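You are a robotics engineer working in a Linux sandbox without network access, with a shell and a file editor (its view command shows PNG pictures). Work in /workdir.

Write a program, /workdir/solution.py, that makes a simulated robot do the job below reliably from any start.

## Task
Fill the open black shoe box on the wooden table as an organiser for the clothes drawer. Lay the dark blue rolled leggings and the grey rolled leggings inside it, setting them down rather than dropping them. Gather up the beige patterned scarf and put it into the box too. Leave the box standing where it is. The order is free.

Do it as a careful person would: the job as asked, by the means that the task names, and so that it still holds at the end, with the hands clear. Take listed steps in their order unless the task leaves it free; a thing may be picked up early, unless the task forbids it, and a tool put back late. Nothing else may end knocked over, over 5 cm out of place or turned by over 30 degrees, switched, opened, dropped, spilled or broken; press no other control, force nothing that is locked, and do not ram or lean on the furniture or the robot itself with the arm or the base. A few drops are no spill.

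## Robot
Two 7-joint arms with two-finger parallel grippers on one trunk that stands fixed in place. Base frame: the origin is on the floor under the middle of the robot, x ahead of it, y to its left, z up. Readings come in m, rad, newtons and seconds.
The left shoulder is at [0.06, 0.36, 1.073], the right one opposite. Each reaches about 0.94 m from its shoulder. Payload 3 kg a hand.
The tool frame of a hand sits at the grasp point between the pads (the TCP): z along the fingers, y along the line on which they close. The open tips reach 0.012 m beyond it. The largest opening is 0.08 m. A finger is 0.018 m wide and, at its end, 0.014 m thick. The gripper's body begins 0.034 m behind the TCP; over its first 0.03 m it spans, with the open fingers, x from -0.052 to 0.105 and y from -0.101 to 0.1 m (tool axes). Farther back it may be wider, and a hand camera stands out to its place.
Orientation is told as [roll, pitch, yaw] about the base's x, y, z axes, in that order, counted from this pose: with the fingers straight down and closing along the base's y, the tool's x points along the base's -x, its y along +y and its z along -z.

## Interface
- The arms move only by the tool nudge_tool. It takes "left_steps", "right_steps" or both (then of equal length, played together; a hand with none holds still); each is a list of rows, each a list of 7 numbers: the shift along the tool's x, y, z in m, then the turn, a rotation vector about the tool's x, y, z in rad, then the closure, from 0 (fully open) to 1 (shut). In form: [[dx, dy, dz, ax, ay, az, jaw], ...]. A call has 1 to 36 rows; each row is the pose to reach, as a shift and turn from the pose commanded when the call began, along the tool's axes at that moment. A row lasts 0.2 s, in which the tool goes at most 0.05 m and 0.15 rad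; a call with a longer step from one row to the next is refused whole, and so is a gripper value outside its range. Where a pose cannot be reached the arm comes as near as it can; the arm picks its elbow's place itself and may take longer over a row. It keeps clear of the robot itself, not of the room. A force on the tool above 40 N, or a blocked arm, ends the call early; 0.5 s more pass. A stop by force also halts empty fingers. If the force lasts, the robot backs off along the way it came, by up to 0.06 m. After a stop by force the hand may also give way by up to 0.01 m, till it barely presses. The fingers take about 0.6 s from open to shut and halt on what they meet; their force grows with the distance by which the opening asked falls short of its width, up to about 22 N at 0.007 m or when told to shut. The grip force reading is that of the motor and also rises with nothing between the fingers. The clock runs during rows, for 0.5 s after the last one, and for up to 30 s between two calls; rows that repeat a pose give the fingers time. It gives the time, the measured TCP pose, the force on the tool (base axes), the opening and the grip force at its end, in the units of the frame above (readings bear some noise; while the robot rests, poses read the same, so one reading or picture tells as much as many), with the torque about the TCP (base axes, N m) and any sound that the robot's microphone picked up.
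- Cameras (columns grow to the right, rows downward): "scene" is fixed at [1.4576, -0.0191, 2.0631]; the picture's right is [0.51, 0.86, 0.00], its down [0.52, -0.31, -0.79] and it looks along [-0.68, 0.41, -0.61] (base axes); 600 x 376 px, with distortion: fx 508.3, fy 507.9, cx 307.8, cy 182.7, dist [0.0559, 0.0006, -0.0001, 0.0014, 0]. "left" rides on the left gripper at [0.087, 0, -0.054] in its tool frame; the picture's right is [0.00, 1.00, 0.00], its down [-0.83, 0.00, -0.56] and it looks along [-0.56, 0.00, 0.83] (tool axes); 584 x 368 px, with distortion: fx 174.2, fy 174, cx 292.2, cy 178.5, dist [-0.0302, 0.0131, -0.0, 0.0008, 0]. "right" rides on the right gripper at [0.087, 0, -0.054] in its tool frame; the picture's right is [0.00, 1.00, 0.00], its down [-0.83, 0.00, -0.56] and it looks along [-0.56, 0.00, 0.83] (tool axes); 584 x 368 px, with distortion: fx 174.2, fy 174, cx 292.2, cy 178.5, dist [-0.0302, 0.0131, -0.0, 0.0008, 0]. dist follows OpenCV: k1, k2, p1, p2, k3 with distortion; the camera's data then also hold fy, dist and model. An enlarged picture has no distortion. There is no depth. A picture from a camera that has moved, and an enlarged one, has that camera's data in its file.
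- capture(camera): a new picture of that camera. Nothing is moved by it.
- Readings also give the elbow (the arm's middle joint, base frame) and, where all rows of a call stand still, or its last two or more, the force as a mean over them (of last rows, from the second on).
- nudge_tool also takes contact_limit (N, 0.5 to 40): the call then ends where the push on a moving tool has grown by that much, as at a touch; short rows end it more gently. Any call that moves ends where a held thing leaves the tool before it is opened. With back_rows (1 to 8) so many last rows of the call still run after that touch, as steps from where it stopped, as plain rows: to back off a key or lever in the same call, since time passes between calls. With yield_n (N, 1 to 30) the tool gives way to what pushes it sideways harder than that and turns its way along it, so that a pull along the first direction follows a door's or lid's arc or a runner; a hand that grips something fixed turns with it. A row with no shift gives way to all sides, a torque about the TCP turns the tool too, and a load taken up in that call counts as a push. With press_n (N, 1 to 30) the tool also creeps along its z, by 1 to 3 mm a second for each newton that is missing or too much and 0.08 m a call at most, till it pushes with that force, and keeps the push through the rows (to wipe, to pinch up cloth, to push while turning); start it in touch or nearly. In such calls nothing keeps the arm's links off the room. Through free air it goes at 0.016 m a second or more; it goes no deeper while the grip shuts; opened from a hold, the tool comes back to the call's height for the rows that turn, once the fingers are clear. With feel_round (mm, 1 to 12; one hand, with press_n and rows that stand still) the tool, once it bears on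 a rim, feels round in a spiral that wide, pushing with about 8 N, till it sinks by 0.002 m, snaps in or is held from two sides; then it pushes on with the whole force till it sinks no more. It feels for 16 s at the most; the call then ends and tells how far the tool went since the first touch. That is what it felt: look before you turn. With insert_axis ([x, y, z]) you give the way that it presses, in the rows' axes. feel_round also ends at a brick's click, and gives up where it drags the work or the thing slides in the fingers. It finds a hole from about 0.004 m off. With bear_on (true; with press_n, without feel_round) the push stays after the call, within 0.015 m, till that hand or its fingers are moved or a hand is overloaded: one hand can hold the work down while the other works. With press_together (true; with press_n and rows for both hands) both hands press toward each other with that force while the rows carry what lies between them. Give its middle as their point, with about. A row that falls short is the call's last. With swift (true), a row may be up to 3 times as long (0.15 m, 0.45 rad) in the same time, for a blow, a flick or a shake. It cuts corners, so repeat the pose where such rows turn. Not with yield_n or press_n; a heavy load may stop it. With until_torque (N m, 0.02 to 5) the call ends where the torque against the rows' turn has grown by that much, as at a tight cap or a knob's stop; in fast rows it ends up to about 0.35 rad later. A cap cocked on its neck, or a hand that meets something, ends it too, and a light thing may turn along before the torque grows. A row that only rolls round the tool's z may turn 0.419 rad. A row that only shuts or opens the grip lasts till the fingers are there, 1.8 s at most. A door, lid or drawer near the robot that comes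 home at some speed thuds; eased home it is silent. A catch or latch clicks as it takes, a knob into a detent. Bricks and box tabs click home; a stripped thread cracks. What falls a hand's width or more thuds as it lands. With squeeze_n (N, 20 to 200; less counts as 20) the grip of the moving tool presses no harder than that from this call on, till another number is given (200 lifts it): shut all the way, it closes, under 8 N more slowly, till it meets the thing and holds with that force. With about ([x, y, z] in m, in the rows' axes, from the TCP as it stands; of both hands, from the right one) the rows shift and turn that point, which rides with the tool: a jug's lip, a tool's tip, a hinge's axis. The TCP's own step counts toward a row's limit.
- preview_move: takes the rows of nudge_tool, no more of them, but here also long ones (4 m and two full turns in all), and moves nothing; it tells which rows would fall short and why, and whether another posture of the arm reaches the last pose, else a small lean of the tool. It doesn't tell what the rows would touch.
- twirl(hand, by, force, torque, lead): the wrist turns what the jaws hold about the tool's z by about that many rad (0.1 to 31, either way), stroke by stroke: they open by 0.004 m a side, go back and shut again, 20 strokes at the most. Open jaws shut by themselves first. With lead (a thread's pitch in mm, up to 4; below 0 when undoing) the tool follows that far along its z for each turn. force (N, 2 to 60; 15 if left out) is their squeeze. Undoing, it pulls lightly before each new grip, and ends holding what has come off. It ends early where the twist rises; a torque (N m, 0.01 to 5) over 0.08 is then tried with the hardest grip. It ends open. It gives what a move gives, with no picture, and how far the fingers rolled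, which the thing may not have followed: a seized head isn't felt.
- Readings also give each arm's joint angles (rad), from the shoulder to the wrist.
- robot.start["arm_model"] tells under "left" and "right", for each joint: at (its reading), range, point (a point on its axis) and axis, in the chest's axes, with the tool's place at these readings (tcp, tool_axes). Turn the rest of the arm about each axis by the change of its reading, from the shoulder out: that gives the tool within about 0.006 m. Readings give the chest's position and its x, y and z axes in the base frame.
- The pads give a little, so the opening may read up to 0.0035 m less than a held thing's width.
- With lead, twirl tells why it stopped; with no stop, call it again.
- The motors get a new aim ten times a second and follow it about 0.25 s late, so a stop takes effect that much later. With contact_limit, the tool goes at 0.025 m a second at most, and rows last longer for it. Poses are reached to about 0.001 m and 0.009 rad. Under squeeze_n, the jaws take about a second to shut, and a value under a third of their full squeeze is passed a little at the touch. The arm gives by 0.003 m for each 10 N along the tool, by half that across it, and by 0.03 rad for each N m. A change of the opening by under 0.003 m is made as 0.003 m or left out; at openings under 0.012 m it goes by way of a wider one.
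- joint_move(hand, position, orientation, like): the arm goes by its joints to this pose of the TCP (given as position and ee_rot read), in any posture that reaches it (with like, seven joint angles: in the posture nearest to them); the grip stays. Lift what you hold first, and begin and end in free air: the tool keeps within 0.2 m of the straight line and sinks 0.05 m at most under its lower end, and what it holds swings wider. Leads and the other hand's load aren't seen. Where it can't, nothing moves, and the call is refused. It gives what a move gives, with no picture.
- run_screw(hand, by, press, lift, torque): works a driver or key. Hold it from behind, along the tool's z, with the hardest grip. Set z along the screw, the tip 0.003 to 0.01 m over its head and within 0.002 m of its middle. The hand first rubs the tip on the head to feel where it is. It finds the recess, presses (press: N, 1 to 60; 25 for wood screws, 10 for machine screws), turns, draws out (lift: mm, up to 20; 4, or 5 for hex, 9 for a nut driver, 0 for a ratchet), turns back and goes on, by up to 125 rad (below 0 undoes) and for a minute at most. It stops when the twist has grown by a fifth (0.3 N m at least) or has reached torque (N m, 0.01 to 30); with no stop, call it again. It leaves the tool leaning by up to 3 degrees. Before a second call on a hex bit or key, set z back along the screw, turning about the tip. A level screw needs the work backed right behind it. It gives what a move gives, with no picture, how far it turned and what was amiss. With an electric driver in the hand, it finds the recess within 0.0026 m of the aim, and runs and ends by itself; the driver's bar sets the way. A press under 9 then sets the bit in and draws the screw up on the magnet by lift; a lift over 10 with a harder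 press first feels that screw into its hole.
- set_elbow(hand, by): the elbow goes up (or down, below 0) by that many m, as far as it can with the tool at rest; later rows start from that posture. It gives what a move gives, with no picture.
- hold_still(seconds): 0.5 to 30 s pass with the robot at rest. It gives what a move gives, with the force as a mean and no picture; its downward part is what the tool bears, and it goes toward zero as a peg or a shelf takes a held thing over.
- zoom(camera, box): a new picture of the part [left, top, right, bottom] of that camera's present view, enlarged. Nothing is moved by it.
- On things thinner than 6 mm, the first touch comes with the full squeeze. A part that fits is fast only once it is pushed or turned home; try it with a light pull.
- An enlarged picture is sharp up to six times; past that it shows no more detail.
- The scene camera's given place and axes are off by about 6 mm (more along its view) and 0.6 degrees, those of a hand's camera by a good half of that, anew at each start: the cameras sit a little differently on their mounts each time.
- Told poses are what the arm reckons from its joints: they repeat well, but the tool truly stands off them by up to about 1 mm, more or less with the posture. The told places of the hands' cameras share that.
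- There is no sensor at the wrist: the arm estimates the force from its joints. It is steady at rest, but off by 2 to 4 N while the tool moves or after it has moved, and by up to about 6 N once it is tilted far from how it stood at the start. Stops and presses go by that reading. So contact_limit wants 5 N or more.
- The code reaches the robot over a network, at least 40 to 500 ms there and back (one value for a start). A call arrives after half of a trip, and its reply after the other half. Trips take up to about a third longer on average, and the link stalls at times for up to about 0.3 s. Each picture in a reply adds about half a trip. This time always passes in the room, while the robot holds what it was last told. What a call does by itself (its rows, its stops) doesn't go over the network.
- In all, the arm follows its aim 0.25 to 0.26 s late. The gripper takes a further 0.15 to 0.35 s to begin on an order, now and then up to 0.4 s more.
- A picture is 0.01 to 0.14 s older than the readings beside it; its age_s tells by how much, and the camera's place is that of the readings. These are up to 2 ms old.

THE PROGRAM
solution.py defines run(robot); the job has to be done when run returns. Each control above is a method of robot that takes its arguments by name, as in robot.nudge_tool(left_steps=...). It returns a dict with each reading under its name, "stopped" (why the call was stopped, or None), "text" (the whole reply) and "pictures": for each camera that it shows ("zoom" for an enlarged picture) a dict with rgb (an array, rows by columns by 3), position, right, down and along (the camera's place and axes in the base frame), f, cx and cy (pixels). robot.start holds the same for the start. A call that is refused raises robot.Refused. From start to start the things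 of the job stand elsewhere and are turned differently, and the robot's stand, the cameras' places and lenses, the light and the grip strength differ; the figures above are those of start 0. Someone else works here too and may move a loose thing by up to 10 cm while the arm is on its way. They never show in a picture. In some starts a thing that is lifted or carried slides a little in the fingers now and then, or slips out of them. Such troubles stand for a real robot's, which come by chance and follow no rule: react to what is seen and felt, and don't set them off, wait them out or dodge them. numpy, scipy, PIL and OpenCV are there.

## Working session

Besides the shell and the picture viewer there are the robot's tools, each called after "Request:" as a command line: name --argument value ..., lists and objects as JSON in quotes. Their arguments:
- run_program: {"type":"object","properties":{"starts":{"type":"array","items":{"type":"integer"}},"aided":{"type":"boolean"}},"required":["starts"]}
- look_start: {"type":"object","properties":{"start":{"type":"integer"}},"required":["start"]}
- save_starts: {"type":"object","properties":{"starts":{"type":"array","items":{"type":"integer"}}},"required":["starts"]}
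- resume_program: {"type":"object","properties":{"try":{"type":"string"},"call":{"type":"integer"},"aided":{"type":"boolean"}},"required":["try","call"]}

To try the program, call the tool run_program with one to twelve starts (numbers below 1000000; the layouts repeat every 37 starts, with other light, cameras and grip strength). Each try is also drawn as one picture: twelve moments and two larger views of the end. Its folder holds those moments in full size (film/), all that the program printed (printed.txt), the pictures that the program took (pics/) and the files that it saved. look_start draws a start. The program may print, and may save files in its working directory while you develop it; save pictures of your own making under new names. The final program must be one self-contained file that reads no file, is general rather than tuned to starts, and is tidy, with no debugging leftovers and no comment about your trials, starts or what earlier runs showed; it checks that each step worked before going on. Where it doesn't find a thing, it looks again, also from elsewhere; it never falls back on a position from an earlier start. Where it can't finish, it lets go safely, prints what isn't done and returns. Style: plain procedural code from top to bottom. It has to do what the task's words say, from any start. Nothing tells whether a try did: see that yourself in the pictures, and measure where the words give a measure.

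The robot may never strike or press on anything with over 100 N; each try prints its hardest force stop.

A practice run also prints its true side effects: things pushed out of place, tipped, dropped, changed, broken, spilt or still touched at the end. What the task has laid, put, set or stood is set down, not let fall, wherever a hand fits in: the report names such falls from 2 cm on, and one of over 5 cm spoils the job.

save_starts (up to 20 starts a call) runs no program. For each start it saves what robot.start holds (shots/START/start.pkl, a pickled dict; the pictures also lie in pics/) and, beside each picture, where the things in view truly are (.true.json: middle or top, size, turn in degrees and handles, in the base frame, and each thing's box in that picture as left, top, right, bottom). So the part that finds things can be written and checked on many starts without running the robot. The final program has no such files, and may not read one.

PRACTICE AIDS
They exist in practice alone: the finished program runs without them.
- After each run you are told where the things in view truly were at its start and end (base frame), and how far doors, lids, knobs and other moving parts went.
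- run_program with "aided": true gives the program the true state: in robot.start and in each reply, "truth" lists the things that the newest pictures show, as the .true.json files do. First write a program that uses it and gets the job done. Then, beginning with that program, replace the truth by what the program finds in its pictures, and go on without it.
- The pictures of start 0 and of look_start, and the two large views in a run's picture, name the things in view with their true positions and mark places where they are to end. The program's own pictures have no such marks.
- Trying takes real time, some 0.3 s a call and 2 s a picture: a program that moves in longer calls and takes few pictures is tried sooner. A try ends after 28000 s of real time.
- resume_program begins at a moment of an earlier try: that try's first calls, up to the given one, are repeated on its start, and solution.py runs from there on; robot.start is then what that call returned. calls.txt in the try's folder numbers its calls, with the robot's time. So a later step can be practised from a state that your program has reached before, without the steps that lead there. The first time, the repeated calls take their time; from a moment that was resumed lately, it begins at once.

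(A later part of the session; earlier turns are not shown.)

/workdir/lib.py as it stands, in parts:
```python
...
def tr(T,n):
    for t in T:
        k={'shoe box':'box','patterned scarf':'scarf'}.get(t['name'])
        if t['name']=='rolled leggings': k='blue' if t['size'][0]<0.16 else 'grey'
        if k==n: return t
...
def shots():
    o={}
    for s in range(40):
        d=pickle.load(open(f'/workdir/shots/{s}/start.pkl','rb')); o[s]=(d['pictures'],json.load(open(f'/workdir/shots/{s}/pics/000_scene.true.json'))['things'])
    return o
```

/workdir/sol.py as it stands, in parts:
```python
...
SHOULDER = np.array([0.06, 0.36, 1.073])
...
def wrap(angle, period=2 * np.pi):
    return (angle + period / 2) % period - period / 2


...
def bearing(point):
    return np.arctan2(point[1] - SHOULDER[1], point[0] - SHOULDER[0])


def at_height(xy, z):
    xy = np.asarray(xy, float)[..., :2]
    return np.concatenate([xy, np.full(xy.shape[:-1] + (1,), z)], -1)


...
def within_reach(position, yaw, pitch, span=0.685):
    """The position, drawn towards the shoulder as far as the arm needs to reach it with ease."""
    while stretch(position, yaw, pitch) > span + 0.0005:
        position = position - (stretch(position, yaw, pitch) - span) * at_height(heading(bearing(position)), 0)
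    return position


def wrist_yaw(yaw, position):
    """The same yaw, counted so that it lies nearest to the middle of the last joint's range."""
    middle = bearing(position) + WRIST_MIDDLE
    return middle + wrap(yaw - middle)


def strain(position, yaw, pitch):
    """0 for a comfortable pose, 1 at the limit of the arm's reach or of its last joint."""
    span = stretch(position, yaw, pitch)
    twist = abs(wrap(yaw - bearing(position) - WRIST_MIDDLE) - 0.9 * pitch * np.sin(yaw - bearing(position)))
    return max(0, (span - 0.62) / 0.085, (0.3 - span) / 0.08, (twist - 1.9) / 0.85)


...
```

```bash
cd /workdir; cat src/d_box.py src/e_things.py src/f_plan.py
```

```text
# ---------------------------------------------------------------- finding the box

def box_candidates(pic, centre, radius, yaws, step):
    """Places where all four walls show an edge at the rim and a dark foot, round a deep brown inside."""
    long, short = np.round((BOX - WALL / 2) / step).astype(int)
    maps = []
    for yaw in yaws:
        points, colour, seen = plan_view(pic, centre, radius + 0.17, step, RIM, yaw)
        _, low, low_seen = plan_view(pic, centre, radius + 0.17, step, TABLE + 0.012, yaw)
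        shade = mean_over(low[..., 0], (0.07 / step, 0.07 / step)) - low[..., 0]
        foot = np.where(low_seen, np.clip(shade / 0.25, -1, 1), 0.2)
        sides = []
        for axis, offset, length in ((0, short, 2 * long), (1, long, 2 * short)):
            order = (1, -1)[axis]
            bright, warm = (mean_over(colour[..., k], (9, 1)[::order]) for k in (0, 1))
            before, after = np.roll(bright, 1, axis), np.roll(bright, -1, axis)
            edge = np.minimum(np.maximum(np.abs(after - before), 2 * (np.minimum(before, after) - bright)) / 0.2, 1)
            band = mean_over(warm, (1, 3)[::order])
            for sign in (-1, 1):
                warmer = np.clip((np.roll(band, 2 * sign, axis) - np.roll(band, -2 * sign, axis)) / 0.06, -1, 1)
                fits = mean_over(np.where(seen, edge + warmer / 2, 0.3) + foot, (length, 1)[::order]) / 2.5
                fits = maximum_filter(fits, (1 + 2 * int(0.003 / step + 0.01), 1)[::order])
                sides.append(np.roll(fits, -sign * offset, axis))
        brown = mean_over((colour[..., 1] > 0) & seen, (2 * long, 2 * short))
        score = np.prod(np.maximum(sides, 0) + 0.15, axis=0) ** 0.25 * np.minimum(brown + 0.5, 1)
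        maps.append((score * (np.linalg.norm(points - centre[:2], axis=-1) <= radius), points, yaw))
    return best_places(maps, 3)


def rim_samples():
    """Points along the rim in the box's frame, their inward directions and side numbers."""
    inner = corners(np.zeros(3), BOX - WALL / 2)
    points, inward, side = [], [], []
    for k in range(4):
        start, end = inner[k], inner[(k + 1) % 4]
        along = (end - start) / np.linalg.norm(end - start)
        for share in np.linspace(0.06, 0.94, 24):
            points.append(start + share * (end - start))
            inward.append([-along[1], along[0]])
            side.append(k)
    return np.array(points), np.array(inward), np.array(side)


def rim_edges(pic, place, reach):
    """The rim as found within reach of where it would be: a dark line, or where the black wall turns brown."""
    local, inward, side = rim_samples()
    pixels, ahead, within = (project(pic, at_height(from_place(place, local + 0.001 * d), RIM))
                             for d in (0, inward[:, ::-1] * [1, -1], inward))
    normals = (ahead - pixels)[:, ::-1] * [1, -1]
    normals *= (np.sign(((within - pixels) * normals).sum(1)) / np.linalg.norm(normals, axis=1))[:, None]
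    scale = pic["raw"]["f"] / np.linalg.norm(pic["position"] - at_height(place, RIM))
    bright, warm = (profiles(pic, pic["colour"][..., k], pixels, normals, max(2, reach * scale)) for k in (0, 1))
    red = bright + warm / 2
    line = red[:, 5:-15] + red[:, 15:-5] - 2 * red[:, 10:-10]
    step = warm[:, 13:-7] - warm[:, 7:-13]
    # From right above a wall the floor's seam is a second line just inside the rim: only the outer one counts.
    eye_inside = ((to_place(place, pic["position"]) - local) * inward).sum(1)[:, None]
    lines_so_far = np.cumsum(line > np.maximum(0.4 * line.max(1, keepdims=True), 0.12), axis=1) > 0
    line *= (eye_inside > 0.06) | (np.cumsum(lines_so_far, axis=1) <= 5)
    wall_shows = eye_inside < -0.012
    found, strength = strongest(np.where(wall_shows, step, line), pixels, normals)
    found -= wall_shows * normals * scale * WALL / 2
    good = np.nan_to_num(strength) > 0.08
    return {"local": local[good], "found": found[good], "normals": normals[good], "side": side[good],
            "scale": scale, "visible": np.isfinite(strength).sum()}


def rim_misses(pic, place, edges, rise=0.0):
    """How far, in mm, the rim drawn at a place lies from the found edges."""
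    pixels = project(pic, at_height(from_place(place, edges["local"]), RIM + rise))
    return ((pixels - edges["found"]) * edges["normals"]).sum(1) / edges["scale"] * 1000


def fit_box(pic, place):
    """Refine the box's place on its rim. Gives the place and the share of the visible rim that agrees."""
    expected = values = np.append(place, 0.0)
    for reach in (0.008, 0.005, 0.003):
        edges = rim_edges(pic, values[:3], reach + abs(values[3]) / 2)
        if len(edges["side"]) < 15:
            return place, 0.0
        values = robust_fit(lambda v: rim_misses(pic, v[:3], edges, v[3]), values, expected,
                            np.array([0.03, 0.03, 0.2, 0.005]))
    close = np.abs(rim_misses(pic, values[:3], edges, values[3])) < max(1.2, 600 / edges["scale"])
    sides_seen = (np.bincount(edges["side"][close], minlength=4) >= 5).sum()
    return values[:3], close.sum() / edges["visible"] if sides_seen >= 3 else 0.0


def fit_mount(pics, places):
    """How the hand camera sits on its mount, from views of the rim at different yaws and heights.

    Gives the mount's shift and turn, the box's place and the worst view's median miss in mm."""
    places = [np.append(place[:2], places[0][2] + wrap(place[2] - places[0][2], np.pi)) for place in places]
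    expected = values = np.concatenate([np.mean(places, axis=0), np.zeros(6)])
    slack = np.array([0.03, 0.03, 0.2, 0.0015, 0.0015, 0.0025, 0.003, 0.003, 0.003])

    def misses(v):
        for pic in pics:
            aim(pic, v[3:])
        return [rim_misses(pic, v[:3], found) for pic, found in zip(pics, edges)]

    for reach in (0.005, 0.003):
        edges = [rim_edges(pic, place, reach) for pic, place in zip(pics, places)]
        values = robust_fit(lambda v: np.concatenate(misses(v)), values, expected, slack)
        places = [values[:3]] * len(pics)
        worst = max(np.median(np.abs(miss)) if len(miss) > 20 else np.inf for miss in misses(values))
    return values[3:], values[:3], worst


# ---------------------------------------------------------------- finding the rolls and the scarf

def in_sight(pic, box, points, z, inside):
    """Which points of a level plane show in this picture, inside the box or outside it."""
    eye = pic["position"]
    rim = eye[:2] + (corners(box, BOX + (-0.004 if inside else 0.006)) - eye[:2]) * (eye[2] - z) / (eye[2] - RIM)
    if inside:
        return within_hull(rim, points) & (outside(box, BOX, points) < 0)
    return ~within_hull(np.vstack([rim, corners(box, BOX)]), points)


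def within_hull(outline, points, margin=0.0):
    hull = cv2.convexHull(np.float32(outline))[:, 0]
    edges = np.roll(hull, -1, axis=0) - hull
    inside = np.ones(points.shape[:-1], bool)
    for corner, edge in zip(hull, edges):
        inside &= (points[..., :2] - corner) @ [-edge[1], edge[0]] >= margin * np.linalg.norm(edge)
    return inside


def blobs(mask, step, least_area):
    """The connected parts of a mask, largest first."""
    count, labels, stats, _ = cv2.connectedComponentsWithStats(mask.astype(np.uint8))
    order = sorted(range(1, count), key=lambda k: -stats[k, cv2.CC_STAT_AREA])
    return [labels == k for k in order if stats[k, cv2.CC_STAT_AREA] * step ** 2 >= least_area]


def table_outline(pic, step=0.008):
    """Corner points of the wooden top, as far as this picture shows it near the arm; None if it shows none."""
    points, colour, seen = plan_view(pic, SHOULDER, 1.1, step, TABLE)
    colour = cv2.GaussianBlur(colour, (0, 0), 1.0)
    wood = (likeness(colour, "wood") > 0.5) & (colour[..., 2] > -0.03) & seen
    parts = blobs(mean_over(wood, (5, 5)) > 0.95, step, 0.03)
    return cv2.convexHull(np.float32(points[parts[0]]))[:, 0] if parts else None


def roll_candidates(pic, name, centre, radius, box, inside, step=0.005):
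    """Places inside the box or outside it where a patch of the roll's colour and size has warmer surroundings."""
    length, width = 2 * ROLLS[name][:2] / step
    z = TABLE + 0.03
    maps = []
    for yaw in np.radians(np.arange(0, 180, 10)):
        points, colour, seen = plan_view(pic, centre, radius + 0.12, step, z, yaw)
        seen &= in_sight(pic, box, points, z, inside)
        own, warmer = likeness(colour - inside * BOX_SHADE, name) * seen, (colour[..., 1] > -0.4) * seen
        core, near, far = (length - 3, width - 3), (length + 4, width + 4), (length + 12, width + 12)
        ring = [(mean_over(layer, far) * np.prod(far) - mean_over(layer, near) * np.prod(near))
                / (np.prod(far) - np.prod(near)) for layer in (own, warmer)]
        score = (mean_over(own, core) - ring[0]) * (1 if inside else np.clip(ring[1] / 0.4, 0, 1))
        maps.append((score * (np.linalg.norm(points - centre[:2], axis=-1) <= radius), points, yaw))
    return [(score, place) for score, place in best_places(maps, 3) if score > 0.3]


def roll_points(local, pose):
    """Points of a roll whose pose is [x, y, z, yaw, pitch]."""
    return pose[:3] + local @ turn(pose[3], pose[4]).T


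def roll_edges(pic, name, surface, pose, reach):
    """The roll's outline as found within reach of where it would be at this pose."""
    flat = project(pic, roll_points(surface, pose))
    hull = cv2.convexHull(np.float32(flat), returnPoints=False)[:, 0]
    hull = np.append(hull, hull[0])
    run = np.concatenate([[0], np.cumsum(np.linalg.norm(np.diff(flat[hull], axis=0), axis=1))])
    local = np.stack([np.interp(np.linspace(0, run[-1], 90, endpoint=False), run, column)
                      for column in surface[hull].T], 1)
    pixels = project(pic, roll_points(local, pose))
    normals = (np.roll(pixels, -1, 0) - np.roll(pixels, 1, 0))[:, ::-1] * [1, -1]
    normals *= (np.sign(((pixels - pixels.mean(0)) * normals).sum(1)) / np.linalg.norm(normals, axis=1))[:, None]
    scale = pic["raw"]["f"] / np.linalg.norm(pic["position"] - pose[:3])
    bright, warm = (profiles(pic, pic["colour"][..., k], pixels, normals, max(2, reach * scale)) for k in (0, 1))
    contrast = np.abs(warm[:, 14:-6] - warm[:, 6:-14]) + 0.2 * np.abs(bright[:, 14:-6] - bright[:, 6:-14])
    own = np.abs(warm[:, 6:-14] - COLOUR[name][0][1]) < 0.1 + COLOUR[name][1][1]
    found, strength = strongest(contrast * np.where(own, 1, 0.3), pixels, normals)
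    good = np.nan_to_num(strength) > 0.14
    at_end = (local[:, 0] < 0) & (np.abs(local[:, 1]) < 0.6 * surface[:, 1].max())
    return {"local": local[good], "found": found[good], "normals": normals[good], "at_end": at_end[good],
            "scale": scale, "visible": np.isfinite(strength).sum(), "end_points": max(at_end.sum(), 1)}


def fit_roll(pic, name, surface, expected, slack):
    """Refine a roll's pose on its outline; slack tells how far each number may be off.

    Gives the pose, the share of the visible outline that agrees, and the share of its -x end that does."""
    def misses(v):
        pixels = project(pic, roll_points(edges["local"], v))
        return ((pixels - edges["found"]) * edges["normals"]).sum(1) / edges["scale"] * 1000

    pose = expected
    for reach in (0.016, 0.010, 0.006, 0.004):
        edges = roll_edges(pic, name, surface, pose, reach)
        if len(edges["local"]) < 15:
            return expected, 0.0, 0.0
        pose = robust_fit(misses, pose, expected, slack)
    close = np.abs(misses(pose)) < 2.5
    return pose, close.sum() / edges["visible"], (close & edges["at_end"]).sum() / edges["end_points"]


def cloth_mask(pic, centre, radius, box, inside):
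    """A level plane's points, their brightness and which of them show cloth, in the box or outside it."""
    z = TABLE + (0.065 if inside else 0.012)
    points, colour, seen = plan_view(pic, centre, radius, CLOTH_STEP, z)
    cloth = (likeness(cv2.GaussianBlur(colour, (0, 0), 1.2) - inside * BOX_SHADE, "scarf") > 0.4) & seen
    cloth = cv2.morphologyEx(np.uint8(cloth), cv2.MORPH_OPEN, np.ones((4, 4), np.uint8))
    cloth = cv2.morphologyEx(cloth, cv2.MORPH_CLOSE, np.ones((9, 9), np.uint8))
    return points, colour[..., 0], (cloth > 0) & in_sight(pic, box, points, z, inside)


def scarf_in_box(pic, box):
    """Points of the scarf inside the box."""
    points, _, cloth = cloth_mask(pic, box, 0.19, box, True)
    return np.vstack([np.zeros((0, 2))] + [points[part] for part in blobs(cloth, CLOTH_STEP, 0.002)])


def scarf_over_rim(pic, box, step=0.002):
    """Whether cloth lies across the rim, in a picture from above the box."""
    points, colour, _ = plan_view(pic, box, 0.2, step, RIM)
    beyond = outside(box, BOX, points)
    cloth = likeness(cv2.GaussianBlur(colour, (0, 0), 1.0), "scarf") > 0.4
    cloth = cv2.morphologyEx(np.uint8(cloth), cv2.MORPH_OPEN, np.ones((4, 4), np.uint8)) > 0
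    return any(beyond[part].min() < -0.012 and beyond[part].max() > 0.001
               for part in blobs(cloth & (np.abs(beyond + 0.005) < 0.011), step, 0.0002))


def scarf_on_table(pic, box, table):
    """Points of the scarf outside the box, and the yaw of its main fold."""
    points, bright, cloth = cloth_mask(pic, pic["position"], 0.7, box, False)
    parts = blobs(cloth & within_hull(table, points), CLOTH_STEP, 0.003)
    if not parts:
        return np.zeros((0, 2)), 0.0
    inner = mean_over(parts[0], (13, 13)) > 0.99
    plain = cv2.GaussianBlur(cv2.morphologyEx(bright, cv2.MORPH_CLOSE, np.ones((3, 3), np.uint8)), (0, 0), 2.0)
    slope_y, slope_x = np.gradient(plain)
    return points[parts[0]], np.angle(((slope_x + 1j * slope_y)[inner] ** 2).sum()) / 2 + np.pi / 2


# ---------------------------------------------------------------- planning

def in_box(box, place):
    return outside(box, BOX, place[None])[0] < 0


def plan_grip(name, place, box, others, shunned=()):
    """The best grip on a roll that also suits setting it into the box, as (room, position, yaw, pitch), or None.

    The other way round is preferred to a yaw that is among the shunned ones."""
    hand = hand_points(OPENING)
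    best, best_score = None, -np.inf
    for flip, (pitch, shift) in itertools.product((0, np.pi), GRIPS[name]):
        yaw = wrist_yaw(place[2] + flip, place)
        position = at_height(place[:2] + shift * heading(yaw), GRIP_HEIGHT + 0.004 * in_box(box, place))
        points = position + hand @ tool_axes(yaw, np.radians(pitch)).T
        room = min(room_to_box(box, points, in_box(box, place)), room_to_rolls(others, points) + 0.004)
        effort = strain(position, yaw, np.radians(pitch))
        score = (min(room, 0.016) - 0.15 * abs(shift) - 0.0001 * abs(pitch - 20) - 0.004 * effort
                 - 0.008 * sum(abs(wrap(yaw - each)) < 0.5 for each in shunned))
        if room > 0.005 and effort < 1 and score > best_score:
            best, best_score = (room, position, yaw, np.radians(pitch)), score
    return best


def plan_drag(name, place, box, others, table):
    """How the fingertips can draw a roll clear of the box, as (position, yaw, pitch, opening, travel), or None."""
    half, options = ROLLS[name], []
    outline = from_place(place, roll_surface(half))
    for side, skew, aside, lean, depth in itertools.product((1, -1), np.radians([0, -15, 15, -35, 35]),
                                                            (0, -0.025, 0.025), (30, 15), np.arange(6) * 0.009):
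        yaw = wrist_yaw(place[2] + side * np.pi / 2 + skew, place)
        width = 0.05 if skew == 0 and aside == 0 else 0.0
        way = -heading(yaw)
        middle = from_place(place, [aside, 0])
        back = (half[1] + 0.019 - depth) / np.cos(skew)
        position = at_height(middle - back * way, TABLE + 0.028)
        cost = abs(skew) + 8 * abs(aside) + 40 * depth + 0.005 * (30 - lean)
        options.append((cost + 0.3 * strain(position, yaw, -np.radians(lean)), position, yaw, -np.radians(lean), width))
    for _, position, yaw, pitch, width in sorted(options, key=lambda option: option[0]):
        way = -heading(yaw)
        hand = position + hand_points(width) @ tool_axes(yaw, pitch).T
        if strain(position, yaw, pitch) > 1 or min(room_to_box(box, hand, False), room_to_rolls(others, hand)) < 0.005:
            continue
        grip_room = 0
        for travel in np.arange(0.02, 0.11, 0.01):
            moved = place + np.append(travel * way, 0)
            swept = np.vstack([hand, at_height(outline, GRIP_HEIGHT)]) + at_height(travel * way, 0)
            if (min(room_to_box(box, swept, False), room_to_rolls(others, swept)) < 0.005
                    or not within_hull(table, corners(moved, half * [0.5, 1, 1]), 0.01).all()):
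                break
            grip = plan_grip(name, moved, box, others)
            if grip and grip_room < 0.025:
                grip_room, distance = grip[0], travel
        if grip_room:
            return position, yaw, pitch, width, distance + 0.008
    return None


def plan_set_down(name, held, box, others, position_now, yaw_now):
    """Where the hand is to let go of a roll, as (position, yaw, pitch), or None.

    held is the roll's surface in the tool frame. It is laid across the box, beside what is there."""
    hand = hand_points(OPENING - 0.012)
    ends = held[len(held) // 2:].mean(0) - held[:len(held) // 2].mean(0)
    best, best_score = None, -np.inf
    for pitch, flip, slot in itertools.product(np.radians(np.arange(0, 27, 2.5)), (1, -1), (-SLOT, SLOT, 0)):
        axis = tool_axes(0, pitch) @ ends / np.linalg.norm(ends)
        yaw = wrist_yaw(box[2] + flip * np.pi / 2 - wrap(np.arctan2(axis[1], axis[0]), np.pi), box)
        roll, body = held @ tool_axes(yaw, pitch).T, hand @ tool_axes(yaw, pitch).T
        detour = 0.025 * abs(to_place(box, position_now)[0] - slot) + 0.0007 * abs(yaw - yaw_now)
        for across in np.linspace(-1, 1, 9) * (BOX[1] - ROLLS[name][0] - 2 * WALL):
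            position = at_height(from_place(box, [slot, across]), BOX_FLOOR + ROLLS[name][2]) - roll.mean(0)
            room = min(room_to_box(box, position + body, True), room_to_box(box, position + roll, True) * 2.5)
            beside = room_to_rolls(others, position + np.vstack([body, roll, (roll + roll.mean(0)) / 2, roll.mean(0)]))
            effort = strain(position, yaw, pitch)
            score = (min(room, 0.012) + min(beside, 0) - 0.03 * abs(axis[2]) - 0.003 * effort
                     - 0.01 * (slot == 0) - 0.02 * abs(across) - detour)
            if room > 0.002 and abs(axis[2]) < 0.45 and effort < 1 and score > best_score:
                best, best_score = (position, yaw, pitch), score
    return best


def plan_pinch(cloth, fold, box, yaw_now):
    """A pose for pinching the scarf near its middle and across its fold, as (position, yaw, pitch), or None.

    cloth holds points of the scarf, on the table or in the box."""
    hand, middle = hand_points(OPENING), cloth.mean(0)
    cells, counts = np.unique(np.round((cloth - middle) / 0.02), axis=0, return_counts=True)
    spots = middle + 0.02 * cells[counts > 0.7 * counts.max()]
    best, best_cost = None, np.inf
    for spot, skew, pitch in itertools.product(sorted(spots, key=lambda spot: np.linalg.norm(spot - middle)),
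                                               np.radians(np.arange(-180, 180, 15)), np.radians([0, 15])):
        inside = in_box(box, spot)
        position, yaw = at_height(spot, TABLE + (0.058 if inside else 0.012)), wrist_yaw(fold + skew, spot)
        cost = 25 * np.linalg.norm(spot - middle) + abs(wrap(skew, np.pi)) + pitch + 0.01 * abs(yaw - yaw_now)
        if cost < best_cost:
            effort = strain(position, yaw, pitch)
            room = room_to_box(box, position + hand @ tool_axes(yaw, pitch).T, inside)
            if cost + 0.3 * effort < best_cost and effort < 1 and room > 0.008:
                best, best_cost = (position, yaw, pitch), cost + 0.3 * effort
    return best
```

```bash
cd /workdir; cat src/z_debug.py mktest.py ed.py rv.py lg.sh dbg.py fin.py fin2.py; ls runs | tail -20
```

```text
# ================================================================ DEBUG (not in the final file)
import pickle as _pk, traceback as _tb, time as _time
_LOG=open('log.txt','w'); _REC=[]; _ST={'n':0,'clock':0,'truth':None,'job':None,'last':{}}
def _f(x):
    if isinstance(x,dict): return '{pic}' if 'raw' in x else '{'+' '.join(f'{k}:{_f(v)}' for k,v in x.items())+'}'
    if isinstance(x,(list,tuple)): return '('+' '.join(_f(v) for v in x)+')'
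    if isinstance(x,np.ndarray): return '['+' '.join('%.3f'%v for v in x)+']' if x.ndim==1 else f'<{x.shape}>'
    if isinstance(x,(float,np.floating)): return '%.3f'%x
    return str(x)
def _say(*a): print(f"#{_ST['n']} t{_ST['clock']}",*a,file=_LOG,flush=True)
def _key(t): return {'shoe box':'box','patterned scarf':'scarf'}.get(t['name']) or (('blue' if t['size'][0]<0.16 else 'grey') if 'legg' in t['name'] else t['name'])
class _Robot:
    def __init__(s,r): s.r=r; s.start=r.start; s.Refused=r.Refused
    def __getattr__(s,name):
        def call(**kw):
            o=getattr(s.r,name)(**kw); _ST['n']+=1; _ST['clock']=o.get('clock',_ST['clock']); j=_ST['job'] or {}
            if 'left_position' in o:
                _say('   ',name,{k:v for k,v in kw.items() if 'steps' not in k} or '',o['left_position'],o['left_ee_rot'],'w',o['left_gripper_width'],'g',o['left_grasp_force'],'F',o['left_wrist_force'],'q7',o['left_joint angles'][6],o['stopped'] or '',*[f'{k}={v}' for k,v in o.items() if 'sound' in k or 'short' in k or 'heard' in k])
            if o.get('pictures'):
                _REC.append({'n':_ST['n'],'raw':list(o['pictures'].values())[0],'cam':kw.get('camera'),'kind':name,'truth':o.get('truth'),'job':{k:(dict(v) if isinstance(v,dict) else v) for k,v in j.items() if k!='robot'}})
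            for t in o.get('truth') or []:
                k=_key(t); v=np.array([*t['centre'],np.radians(t.get('yaw',0))*0.1,np.radians(t.get('tilt',0))*0.1])
                if k not in _ST['last'] or np.abs(v-_ST['last'][k][0]).max()>0.0025:
                    _say('      TRUE',k,t['centre'],t.get('yaw',''),t.get('tilt',''),t.get('foot_top_z',t.get('top_z'))); _ST['last'][k]=(v,t)
            return o
        return call
def _wrap(name,pre=False):
    f=globals()[name]
    def g(*a,**k):
        if a and isinstance(a[0],dict) and 'robot' in a[0]: _ST['job']=a[0]
        if pre: _say('>>',name,*[x for x in a if isinstance(x,str)])
        o=f(*a,**k); j=_ST['job'] or {}
        extra={'take_stock':'rolls','measure_held':'held','survey':'box','check_over_box':'box','calibrate':'mount'}.get(name)
        _say('  ',name,*[x for x in a if isinstance(x,str)],'->',_f(o),_f(j.get(extra)) if extra else '',_f(held_pose(j)) if name=='measure_held' else '')
        return o
    globals()[name]=g
for _n in ['fit_box','fit_mount','fit_roll','roll_candidates','box_candidates','plan_drag','plan_set_down','box_stands','measure_held','survey','check_over_box','calibrate','take_stock','sight_scarf','scarf_in_box','scarf_over_rim','plan_pinch','approach_roll','lower_roll','roll_stays']: _wrap(_n)
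for _n in ['pick_roll','set_down_roll','drag_roll','put_back','pick_scarf','put_in_scarf']: _wrap(_n,True)
_run=run
def run(robot):
    try: _run(_Robot(robot))
    except Exception: _tb.print_exc(); _say(_tb.format_exc())
    finally: _pk.dump(_REC,open('rec.pkl','wb'))
"""usage: mktest.py layout:what:how ...   builds a practice solution.py that fakes slips"""
import sys,os
from lib import *
S=shots(); table={}
for a in sys.argv[1:]:
    l,what,how=a.split(':'); table[tuple(tr(S[int(l)%37][1],'box')['centre'][:2])]=(what,float(how))
os.system('sh build.sh')
open('solution.py','a').write('\n_TABLE='+repr(table)+'''
_move=move; _pp=plan_pinch; _T={'n':0,'prev':None}
def _scen():
    if 's' not in _T:
        b=_ST['last']['box'][0][:2]; _T['s']=_TABLE[min(_TABLE,key=lambda k:np.linalg.norm(b-k))]; _say('SCENARIO',_T['s'])
    return _T['s']
def move(job,position,yaw=None,pitch=None,pace=0.045,**o):
    if job['load'] and not _T.get('fired') and 'box' in _ST['last']:
        what,how=_scen()
        if job['load']!=_T['prev']: _T['prev']=job['load']; _T['n']+=1
        if what==('scarf' if job['load']=='scarf' else 'roll%d'%_T['n']) and in_box(job['box'],position) and job['position'][2]>0.94:
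            _T['fired']=1; a=np.array([*job['position'],job['yaw'],job['pitch']]); b=np.array([*position,yaw,pitch])
            if how<-0.085: b[:2]=job['box'][:2]; b[3]+=0.5
            P=np.linspace(a,b,200); p=P[np.abs(outside(job['box'],BOX,P)-how).argmin()]
            _move(job,p[:3],p[3],p[4],pace); _say('FAKE SLIP'); set_opening(job,0.08); set_opening(job,0.0); return False
    return _move(job,position,yaw,pitch,pace,**o)
def plan_pinch(cloth,fold,box,yaw):
    p=_pp(cloth,fold,box,yaw); what,how=_scen()
    if what=='pinch' and p and _T.setdefault('k',0)<2:
        _T['k']+=1
        if _T['k']==2: return (p[0]+at_height(0.09*heading(fold+how),0),p[1],p[2])
    return p
''')
def sub(f,a,b,n=1):
    f='/workdir/src/'+f; s=open(f).read(); assert s.count(a)==n,(f,a,s.count(a)); open(f,'w').write(s.replace(a,b))
def between(f,a,b,new):
    f='/workdir/src/'+f; s=open(f).read(); i=s.index(a); j=s.index(b,i+1) if b else len(s); open(f,'w').write(s[:i]+new+s[j:])
"""Condensed review of runs: events and failures."""
import sys,glob,re
for f in sorted(glob.glob(f'/workdir/runs/{sys.argv[1]}_*/log.txt')):
    o=[]
    for l in open(f):
        n=l.split()[0] if l.startswith('#') else ''
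        m=re.search(r'>> (\w+) ?(\w*)',l)
        if m: o.append({'pick_roll':'P','set_down_roll':'S','drag_roll':'DRAG','put_back':'PUTBACK','pick_scarf':'Ps','put_in_scarf':'Ss'}[m[1]]+m[2][:1]); continue
        m=re.search(r'(\w+)(?: (?:grey|blue))? -> (False|None)',l)
        if m and m[1] not in('calibrate','take_stock','scarf_over_rim','put_in_scarf','put_back'): o.append(f'!{m[1]}{n}')
        if 'scarf_over_rim -> True' in l: o.append('OVERRIM'+n)
        m=re.search(r'fit_mount -> .* (\S+)\)',l)
        if m: o.append('cal'+m[1][:4])
        m=re.search(r'q7 \S+ (.+)',l)
        if m and m[1].strip() and 'changed by as much' not in m[1]: o.append(f'[{n} {m[1].strip()[:90]}]')
        if "'contact_limit': 14" in l: o.append('press')
        if 'Traceback' in l: o.append('CRASH')
    print(f.split('/')[-2][4:],*o)
#!/bin/sh
# usage: lg.sh run from to
awk -v a=$2 -v b=$3 '{n=substr($1,2)+0} n>=a && n<=b' /workdir/runs/$1/log.txt | sed 's/   */ /g; s/nudge_tool//; s/(left hand): the force on the tool changed by as much as was asked.*/TOUCH/' | grep -v -E "${4:-NOTHING}" | cut -c1-190
from lib import *; from sol import *
import sys,functools
@functools.lru_cache(3)
def recs(run): return {r['n']:r for r in pickle.load(open(f'/workdir/runs/{run}/rec.pkl','rb'))}
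def picof(r,mount=None):
    j=dict(r['job'])
    if mount is not None: j['mount']=mount
    return own_picture(j,r['raw']) if r['cam']=='left' else prepare(r['raw'])
def plc(t): return np.array([*t['centre'][:2],np.radians(t['yaw'])])
def truth(run,n,name):
    R=recs(run)
    for k in sorted(R,reverse=True):
        if k<=n and R[k]['truth'] and tr(R[k]['truth'],name): return tr(R[k]['truth'],name)
def err(pl,t): return np.round([*(pl[:2]-t['centre'][:2])*1000,np.degrees(wrap(pl[2]-np.radians(t['yaw']),np.pi))],1)
def gam(im,g=0.6): return np.uint8(255*(im/255.)**g)
def draw(r,box=None,edges=True,mount=None,s=1):
    pic=picof(r,mount); j=r['job']; im=gam(r['raw']['rgb']).copy(); box=j.get('box') if box is None else box
    if j.get('held') is not None: pic=without_load(j,pic)
    im[pic['open']<0.5]//=2
    if box is not None and edges:
        e=rim_edges(pic,box,0.005); m=np.abs(rim_misses(pic,box,e))
        for p in project(pic,at_height(from_place(box,rim_samples()[0]),RIM)): cv2.circle(im,tuple(int(round(x)) for x in p),0,(0,0,255),-1)
        for p,x in zip(e['found'],m): cv2.circle(im,tuple(int(round(x)) for x in p),1,(0,255,0) if x<1.5 else (255,0,0),-1)
    return im
if __name__=='__main__':
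    ims=[];lab=[]
    for a in sys.argv[3:]:
        run,ns=a.split(':'); run=run if '_' in run else sorted(glob.glob(f'/workdir/runs/*_start{run}'))[-1].split('/')[-1]
        for n in ns.split(','): ims.append(draw(recs(run)[int(n)])); lab.append(f'{run} {n}')
    sheet(ims,int(sys.argv[1]),float(sys.argv[2]),labels=lab)
from dbg import *
ims=[];lab=[]
for f in sorted(glob.glob(f'runs/{sys.argv[1]}_*')):
    run=f.split('/')[-1]; R=recs(run); z=[r for r in R.values() if r['kind']=='zoom' and r['job']['box'] is not None and np.linalg.norm(project(picof(r),at_height(r['job']['box'],RIM))-[292,186])<60]
    ims.append(gam(z[-1]['raw']['rgb'],0.8)); lab.append(run[4:])
sheet(ims,4,0.7,labels=lab)
from dbg import *
import re
ims=[];lab=[]
for f in sorted(glob.glob(f'runs/{sys.argv[1]}_*/log.txt')):
    run=f.split('/')[1]; m=re.search(r'#(\d+) \S+ FAKE',open(f).read())
    if not m: continue
    R=recs(run); z=[r for r in R.values() if r['kind']=='zoom' and r['n']>int(m[1])]
    ims.append(gam(z[0]['raw']['rgb'],0.7)); lab.append(f"{run[9:]} {z[0]['n']}")
sheet(ims,4,0.6,labels=lab)
008_start119
008_start120
008_start122
008_start124
008_start126
008_start128
008_start129
008_start130
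009_start131
009_start132
009_start135
009_start137
009_start140
009_start142
009_start143
009_start144
009_start145
009_start147
009_start148
009_start153
```

```bash
cd /workdir; cat lib.py | head -40; cat > t21.py <<'EOF'
from lib import *; from sol import *
S=shots()
for l in range(37):
    b=tr(S[l][1],'box'); box=np.array([*b['centre'][:2],np.radians(b['yaw'])])
    o=[]
    for h in (1.17,1.31):
        pos=at_height(box,h)
        yaw = min((wrist_yaw(box[2] + flip, box) for flip in (0, np.pi)), key=lambda each: strain(at_height(box,1.17), each, 0))
        pitch=min(np.radians(np.arange(-40,41,10)),key=lambda e:max(strain(pos,yaw,e),0.75)+0.01*abs(e))
        o+= [round(np.degrees(pitch)), round(float(np.linalg.norm(within_reach(pos,yaw,pitch)-pos)),3), round(float(strain(within_reach(pos,yaw,pitch),yaw,pitch)),2)]
    print(l, round(float(np.linalg.norm(box[:2]-SHOULDER[:2])),2), round(np.degrees(wrap(yaw-bearing(box)))), o)
EOF
python3 t21.py
```

```text
import pickle,glob,json,numpy as np,cv2
def runs(tag='005'):
    return {int(f.split('start')[1].split('/')[0]):pickle.load(open(f,'rb')) for f in sorted(glob.glob(f'/workdir/runs/{tag}_start*/data.pkl'))}
def tr(T,n):
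    for t in T:
        k={'shoe box':'box','patterned scarf':'scarf'}.get(t['name'])
        if t['name']=='rolled leggings': k='blue' if t['size'][0]<0.16 else 'grey'
        if k==n: return t
def sheet(ims,cols,scale,out='/workdir/pics/a.png',labels=None):
    ims=[cv2.resize(np.ascontiguousarray(i),None,fx=scale,fy=scale,interpolation=cv2.INTER_AREA if scale<1 else cv2.INTER_NEAREST) for i in ims]
    h=max(i.shape[0] for i in ims);w=max(i.shape[1] for i in ims)
    W=np.zeros((h*((len(ims)+cols-1)//cols),w*cols,3),'u1')
    for k,i in enumerate(ims):
        if i.ndim==2: i=np.dstack([i]*3)
        i=i.copy()
        if labels: cv2.putText(i,str(labels[k]),(3,14),0,0.5,(255,0,0),1)
        W[k//cols*h:k//cols*h+i.shape[0],k%cols*w:k%cols*w+i.shape[1]]=i
    cv2.imwrite(out,W[:,:,::-1])
def shots():
    o={}
    for s in range(40):
        d=pickle.load(open(f'/workdir/shots/{s}/start.pkl','rb')); o[s]=(d['pictures'],json.load(open(f'/workdir/shots/{s}/pics/000_scene.true.json'))['things'])
    return o
0 0.57 -107 [0, 0.0, 0.0, 0, 0.0, 0.43]
1 0.64 -26 [0, 0.0, 0.07, -10, 0.0, 0.59]
2 0.55 -2 [0, 0.0, 0.0, 0, 0.0, 0.26]
3 0.71 -166 [10, 0.0, 0.4, 30, 0.0, 0.36]
4 0.35 -19 [0, 0.0, 0.0, 0, 0.0, 0.0]
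5 0.53 -2 [0, 0.0, 0.0, 0, 0.0, 0.1]
6 0.71 -165 [10, 0.0, 0.39, 30, 0.0, 0.36]
7 0.64 -34 [0, 0.0, 0.08, -10, 0.0, 0.63]
8 0.53 -15 [0, 0.0, 0.0, 0, 0.0, 0.11]
9 0.61 -22 [0, 0.0, 0.0, -10, 0.0, 0.34]
10 0.71 -101 [20, 0.0, 0.69, 40, 0.046, 0.77]
11 0.49 -14 [0, 0.0, 0.0, 0, 0.0, 0.0]
12 0.61 2 [0, 0.0, 0.0, 0, 0.0, 0.74]
13 0.62 -16 [0, 0.0, 0.0, -10, 0.0, 0.44]
14 0.62 -5 [0, 0.0, 0.0, -10, 0.0, 0.44]
15 0.41 -12 [0, 0.0, 0.0, 0, 0.0, 0.0]
16 0.61 -24 [0, 0.0, 0.0, -10, 0.0, 0.37]
17 0.59 -13 [0, 0.0, 0.0, 0, 0.0, 0.55]
18 0.65 -9 [0, 0.0, 0.19, -10, 0.0, 0.65]
19 0.74 -83 [-40, 0.007, 0.77, -40, 0.081, 0.77]
20 0.47 -81 [0, 0.0, 0.0, 0, 0.0, 0.0]
21 0.49 1 [0, 0.0, 0.0, 0, 0.0, 0.0]
22 0.59 -2 [0, 0.0, 0.0, 0, 0.0, 0.59]
23 0.46 -11 [0, 0.0, 0.0, 0, 0.0, 0.0]
24 0.57 -7 [0, 0.0, 0.0, 0, 0.0, 0.43]
25 0.62 -13 [0, 0.0, 0.0, -10, 0.0, 0.41]
26 0.74 98 [40, 0.006, 0.77, 40, 0.08, 0.77]
27 0.7 72 [-10, 0.0, 0.64, -40, 0.016, 0.86]
28 0.59 -5 [0, 0.0, 0.0, 0, 0.0, 0.58]
29 0.53 8 [0, 0.0, 0.0, 0, 0.0, 0.11]
30 0.54 -7 [0, 0.0, 0.0, 0, 0.0, 0.19]
31 0.66 -97 [0, 0.0, 0.35, 40, 0.009, 0.77]
32 0.46 -11 [0, 0.0, 0.0, 0, 0.0, 0.0]
33 0.55 -16 [0, 0.0, 0.0, 0, 0.0, 0.23]
34 0.42 -4 [0, 0.0, 0.0, 0, 0.0, 0.0]
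35 0.61 -3 [0, 0.0, 0.0, -10, 0.0, 0.3]
36 0.61 -30 [0, 0.0, 0.0, -10, 0.0, 0.37]
```

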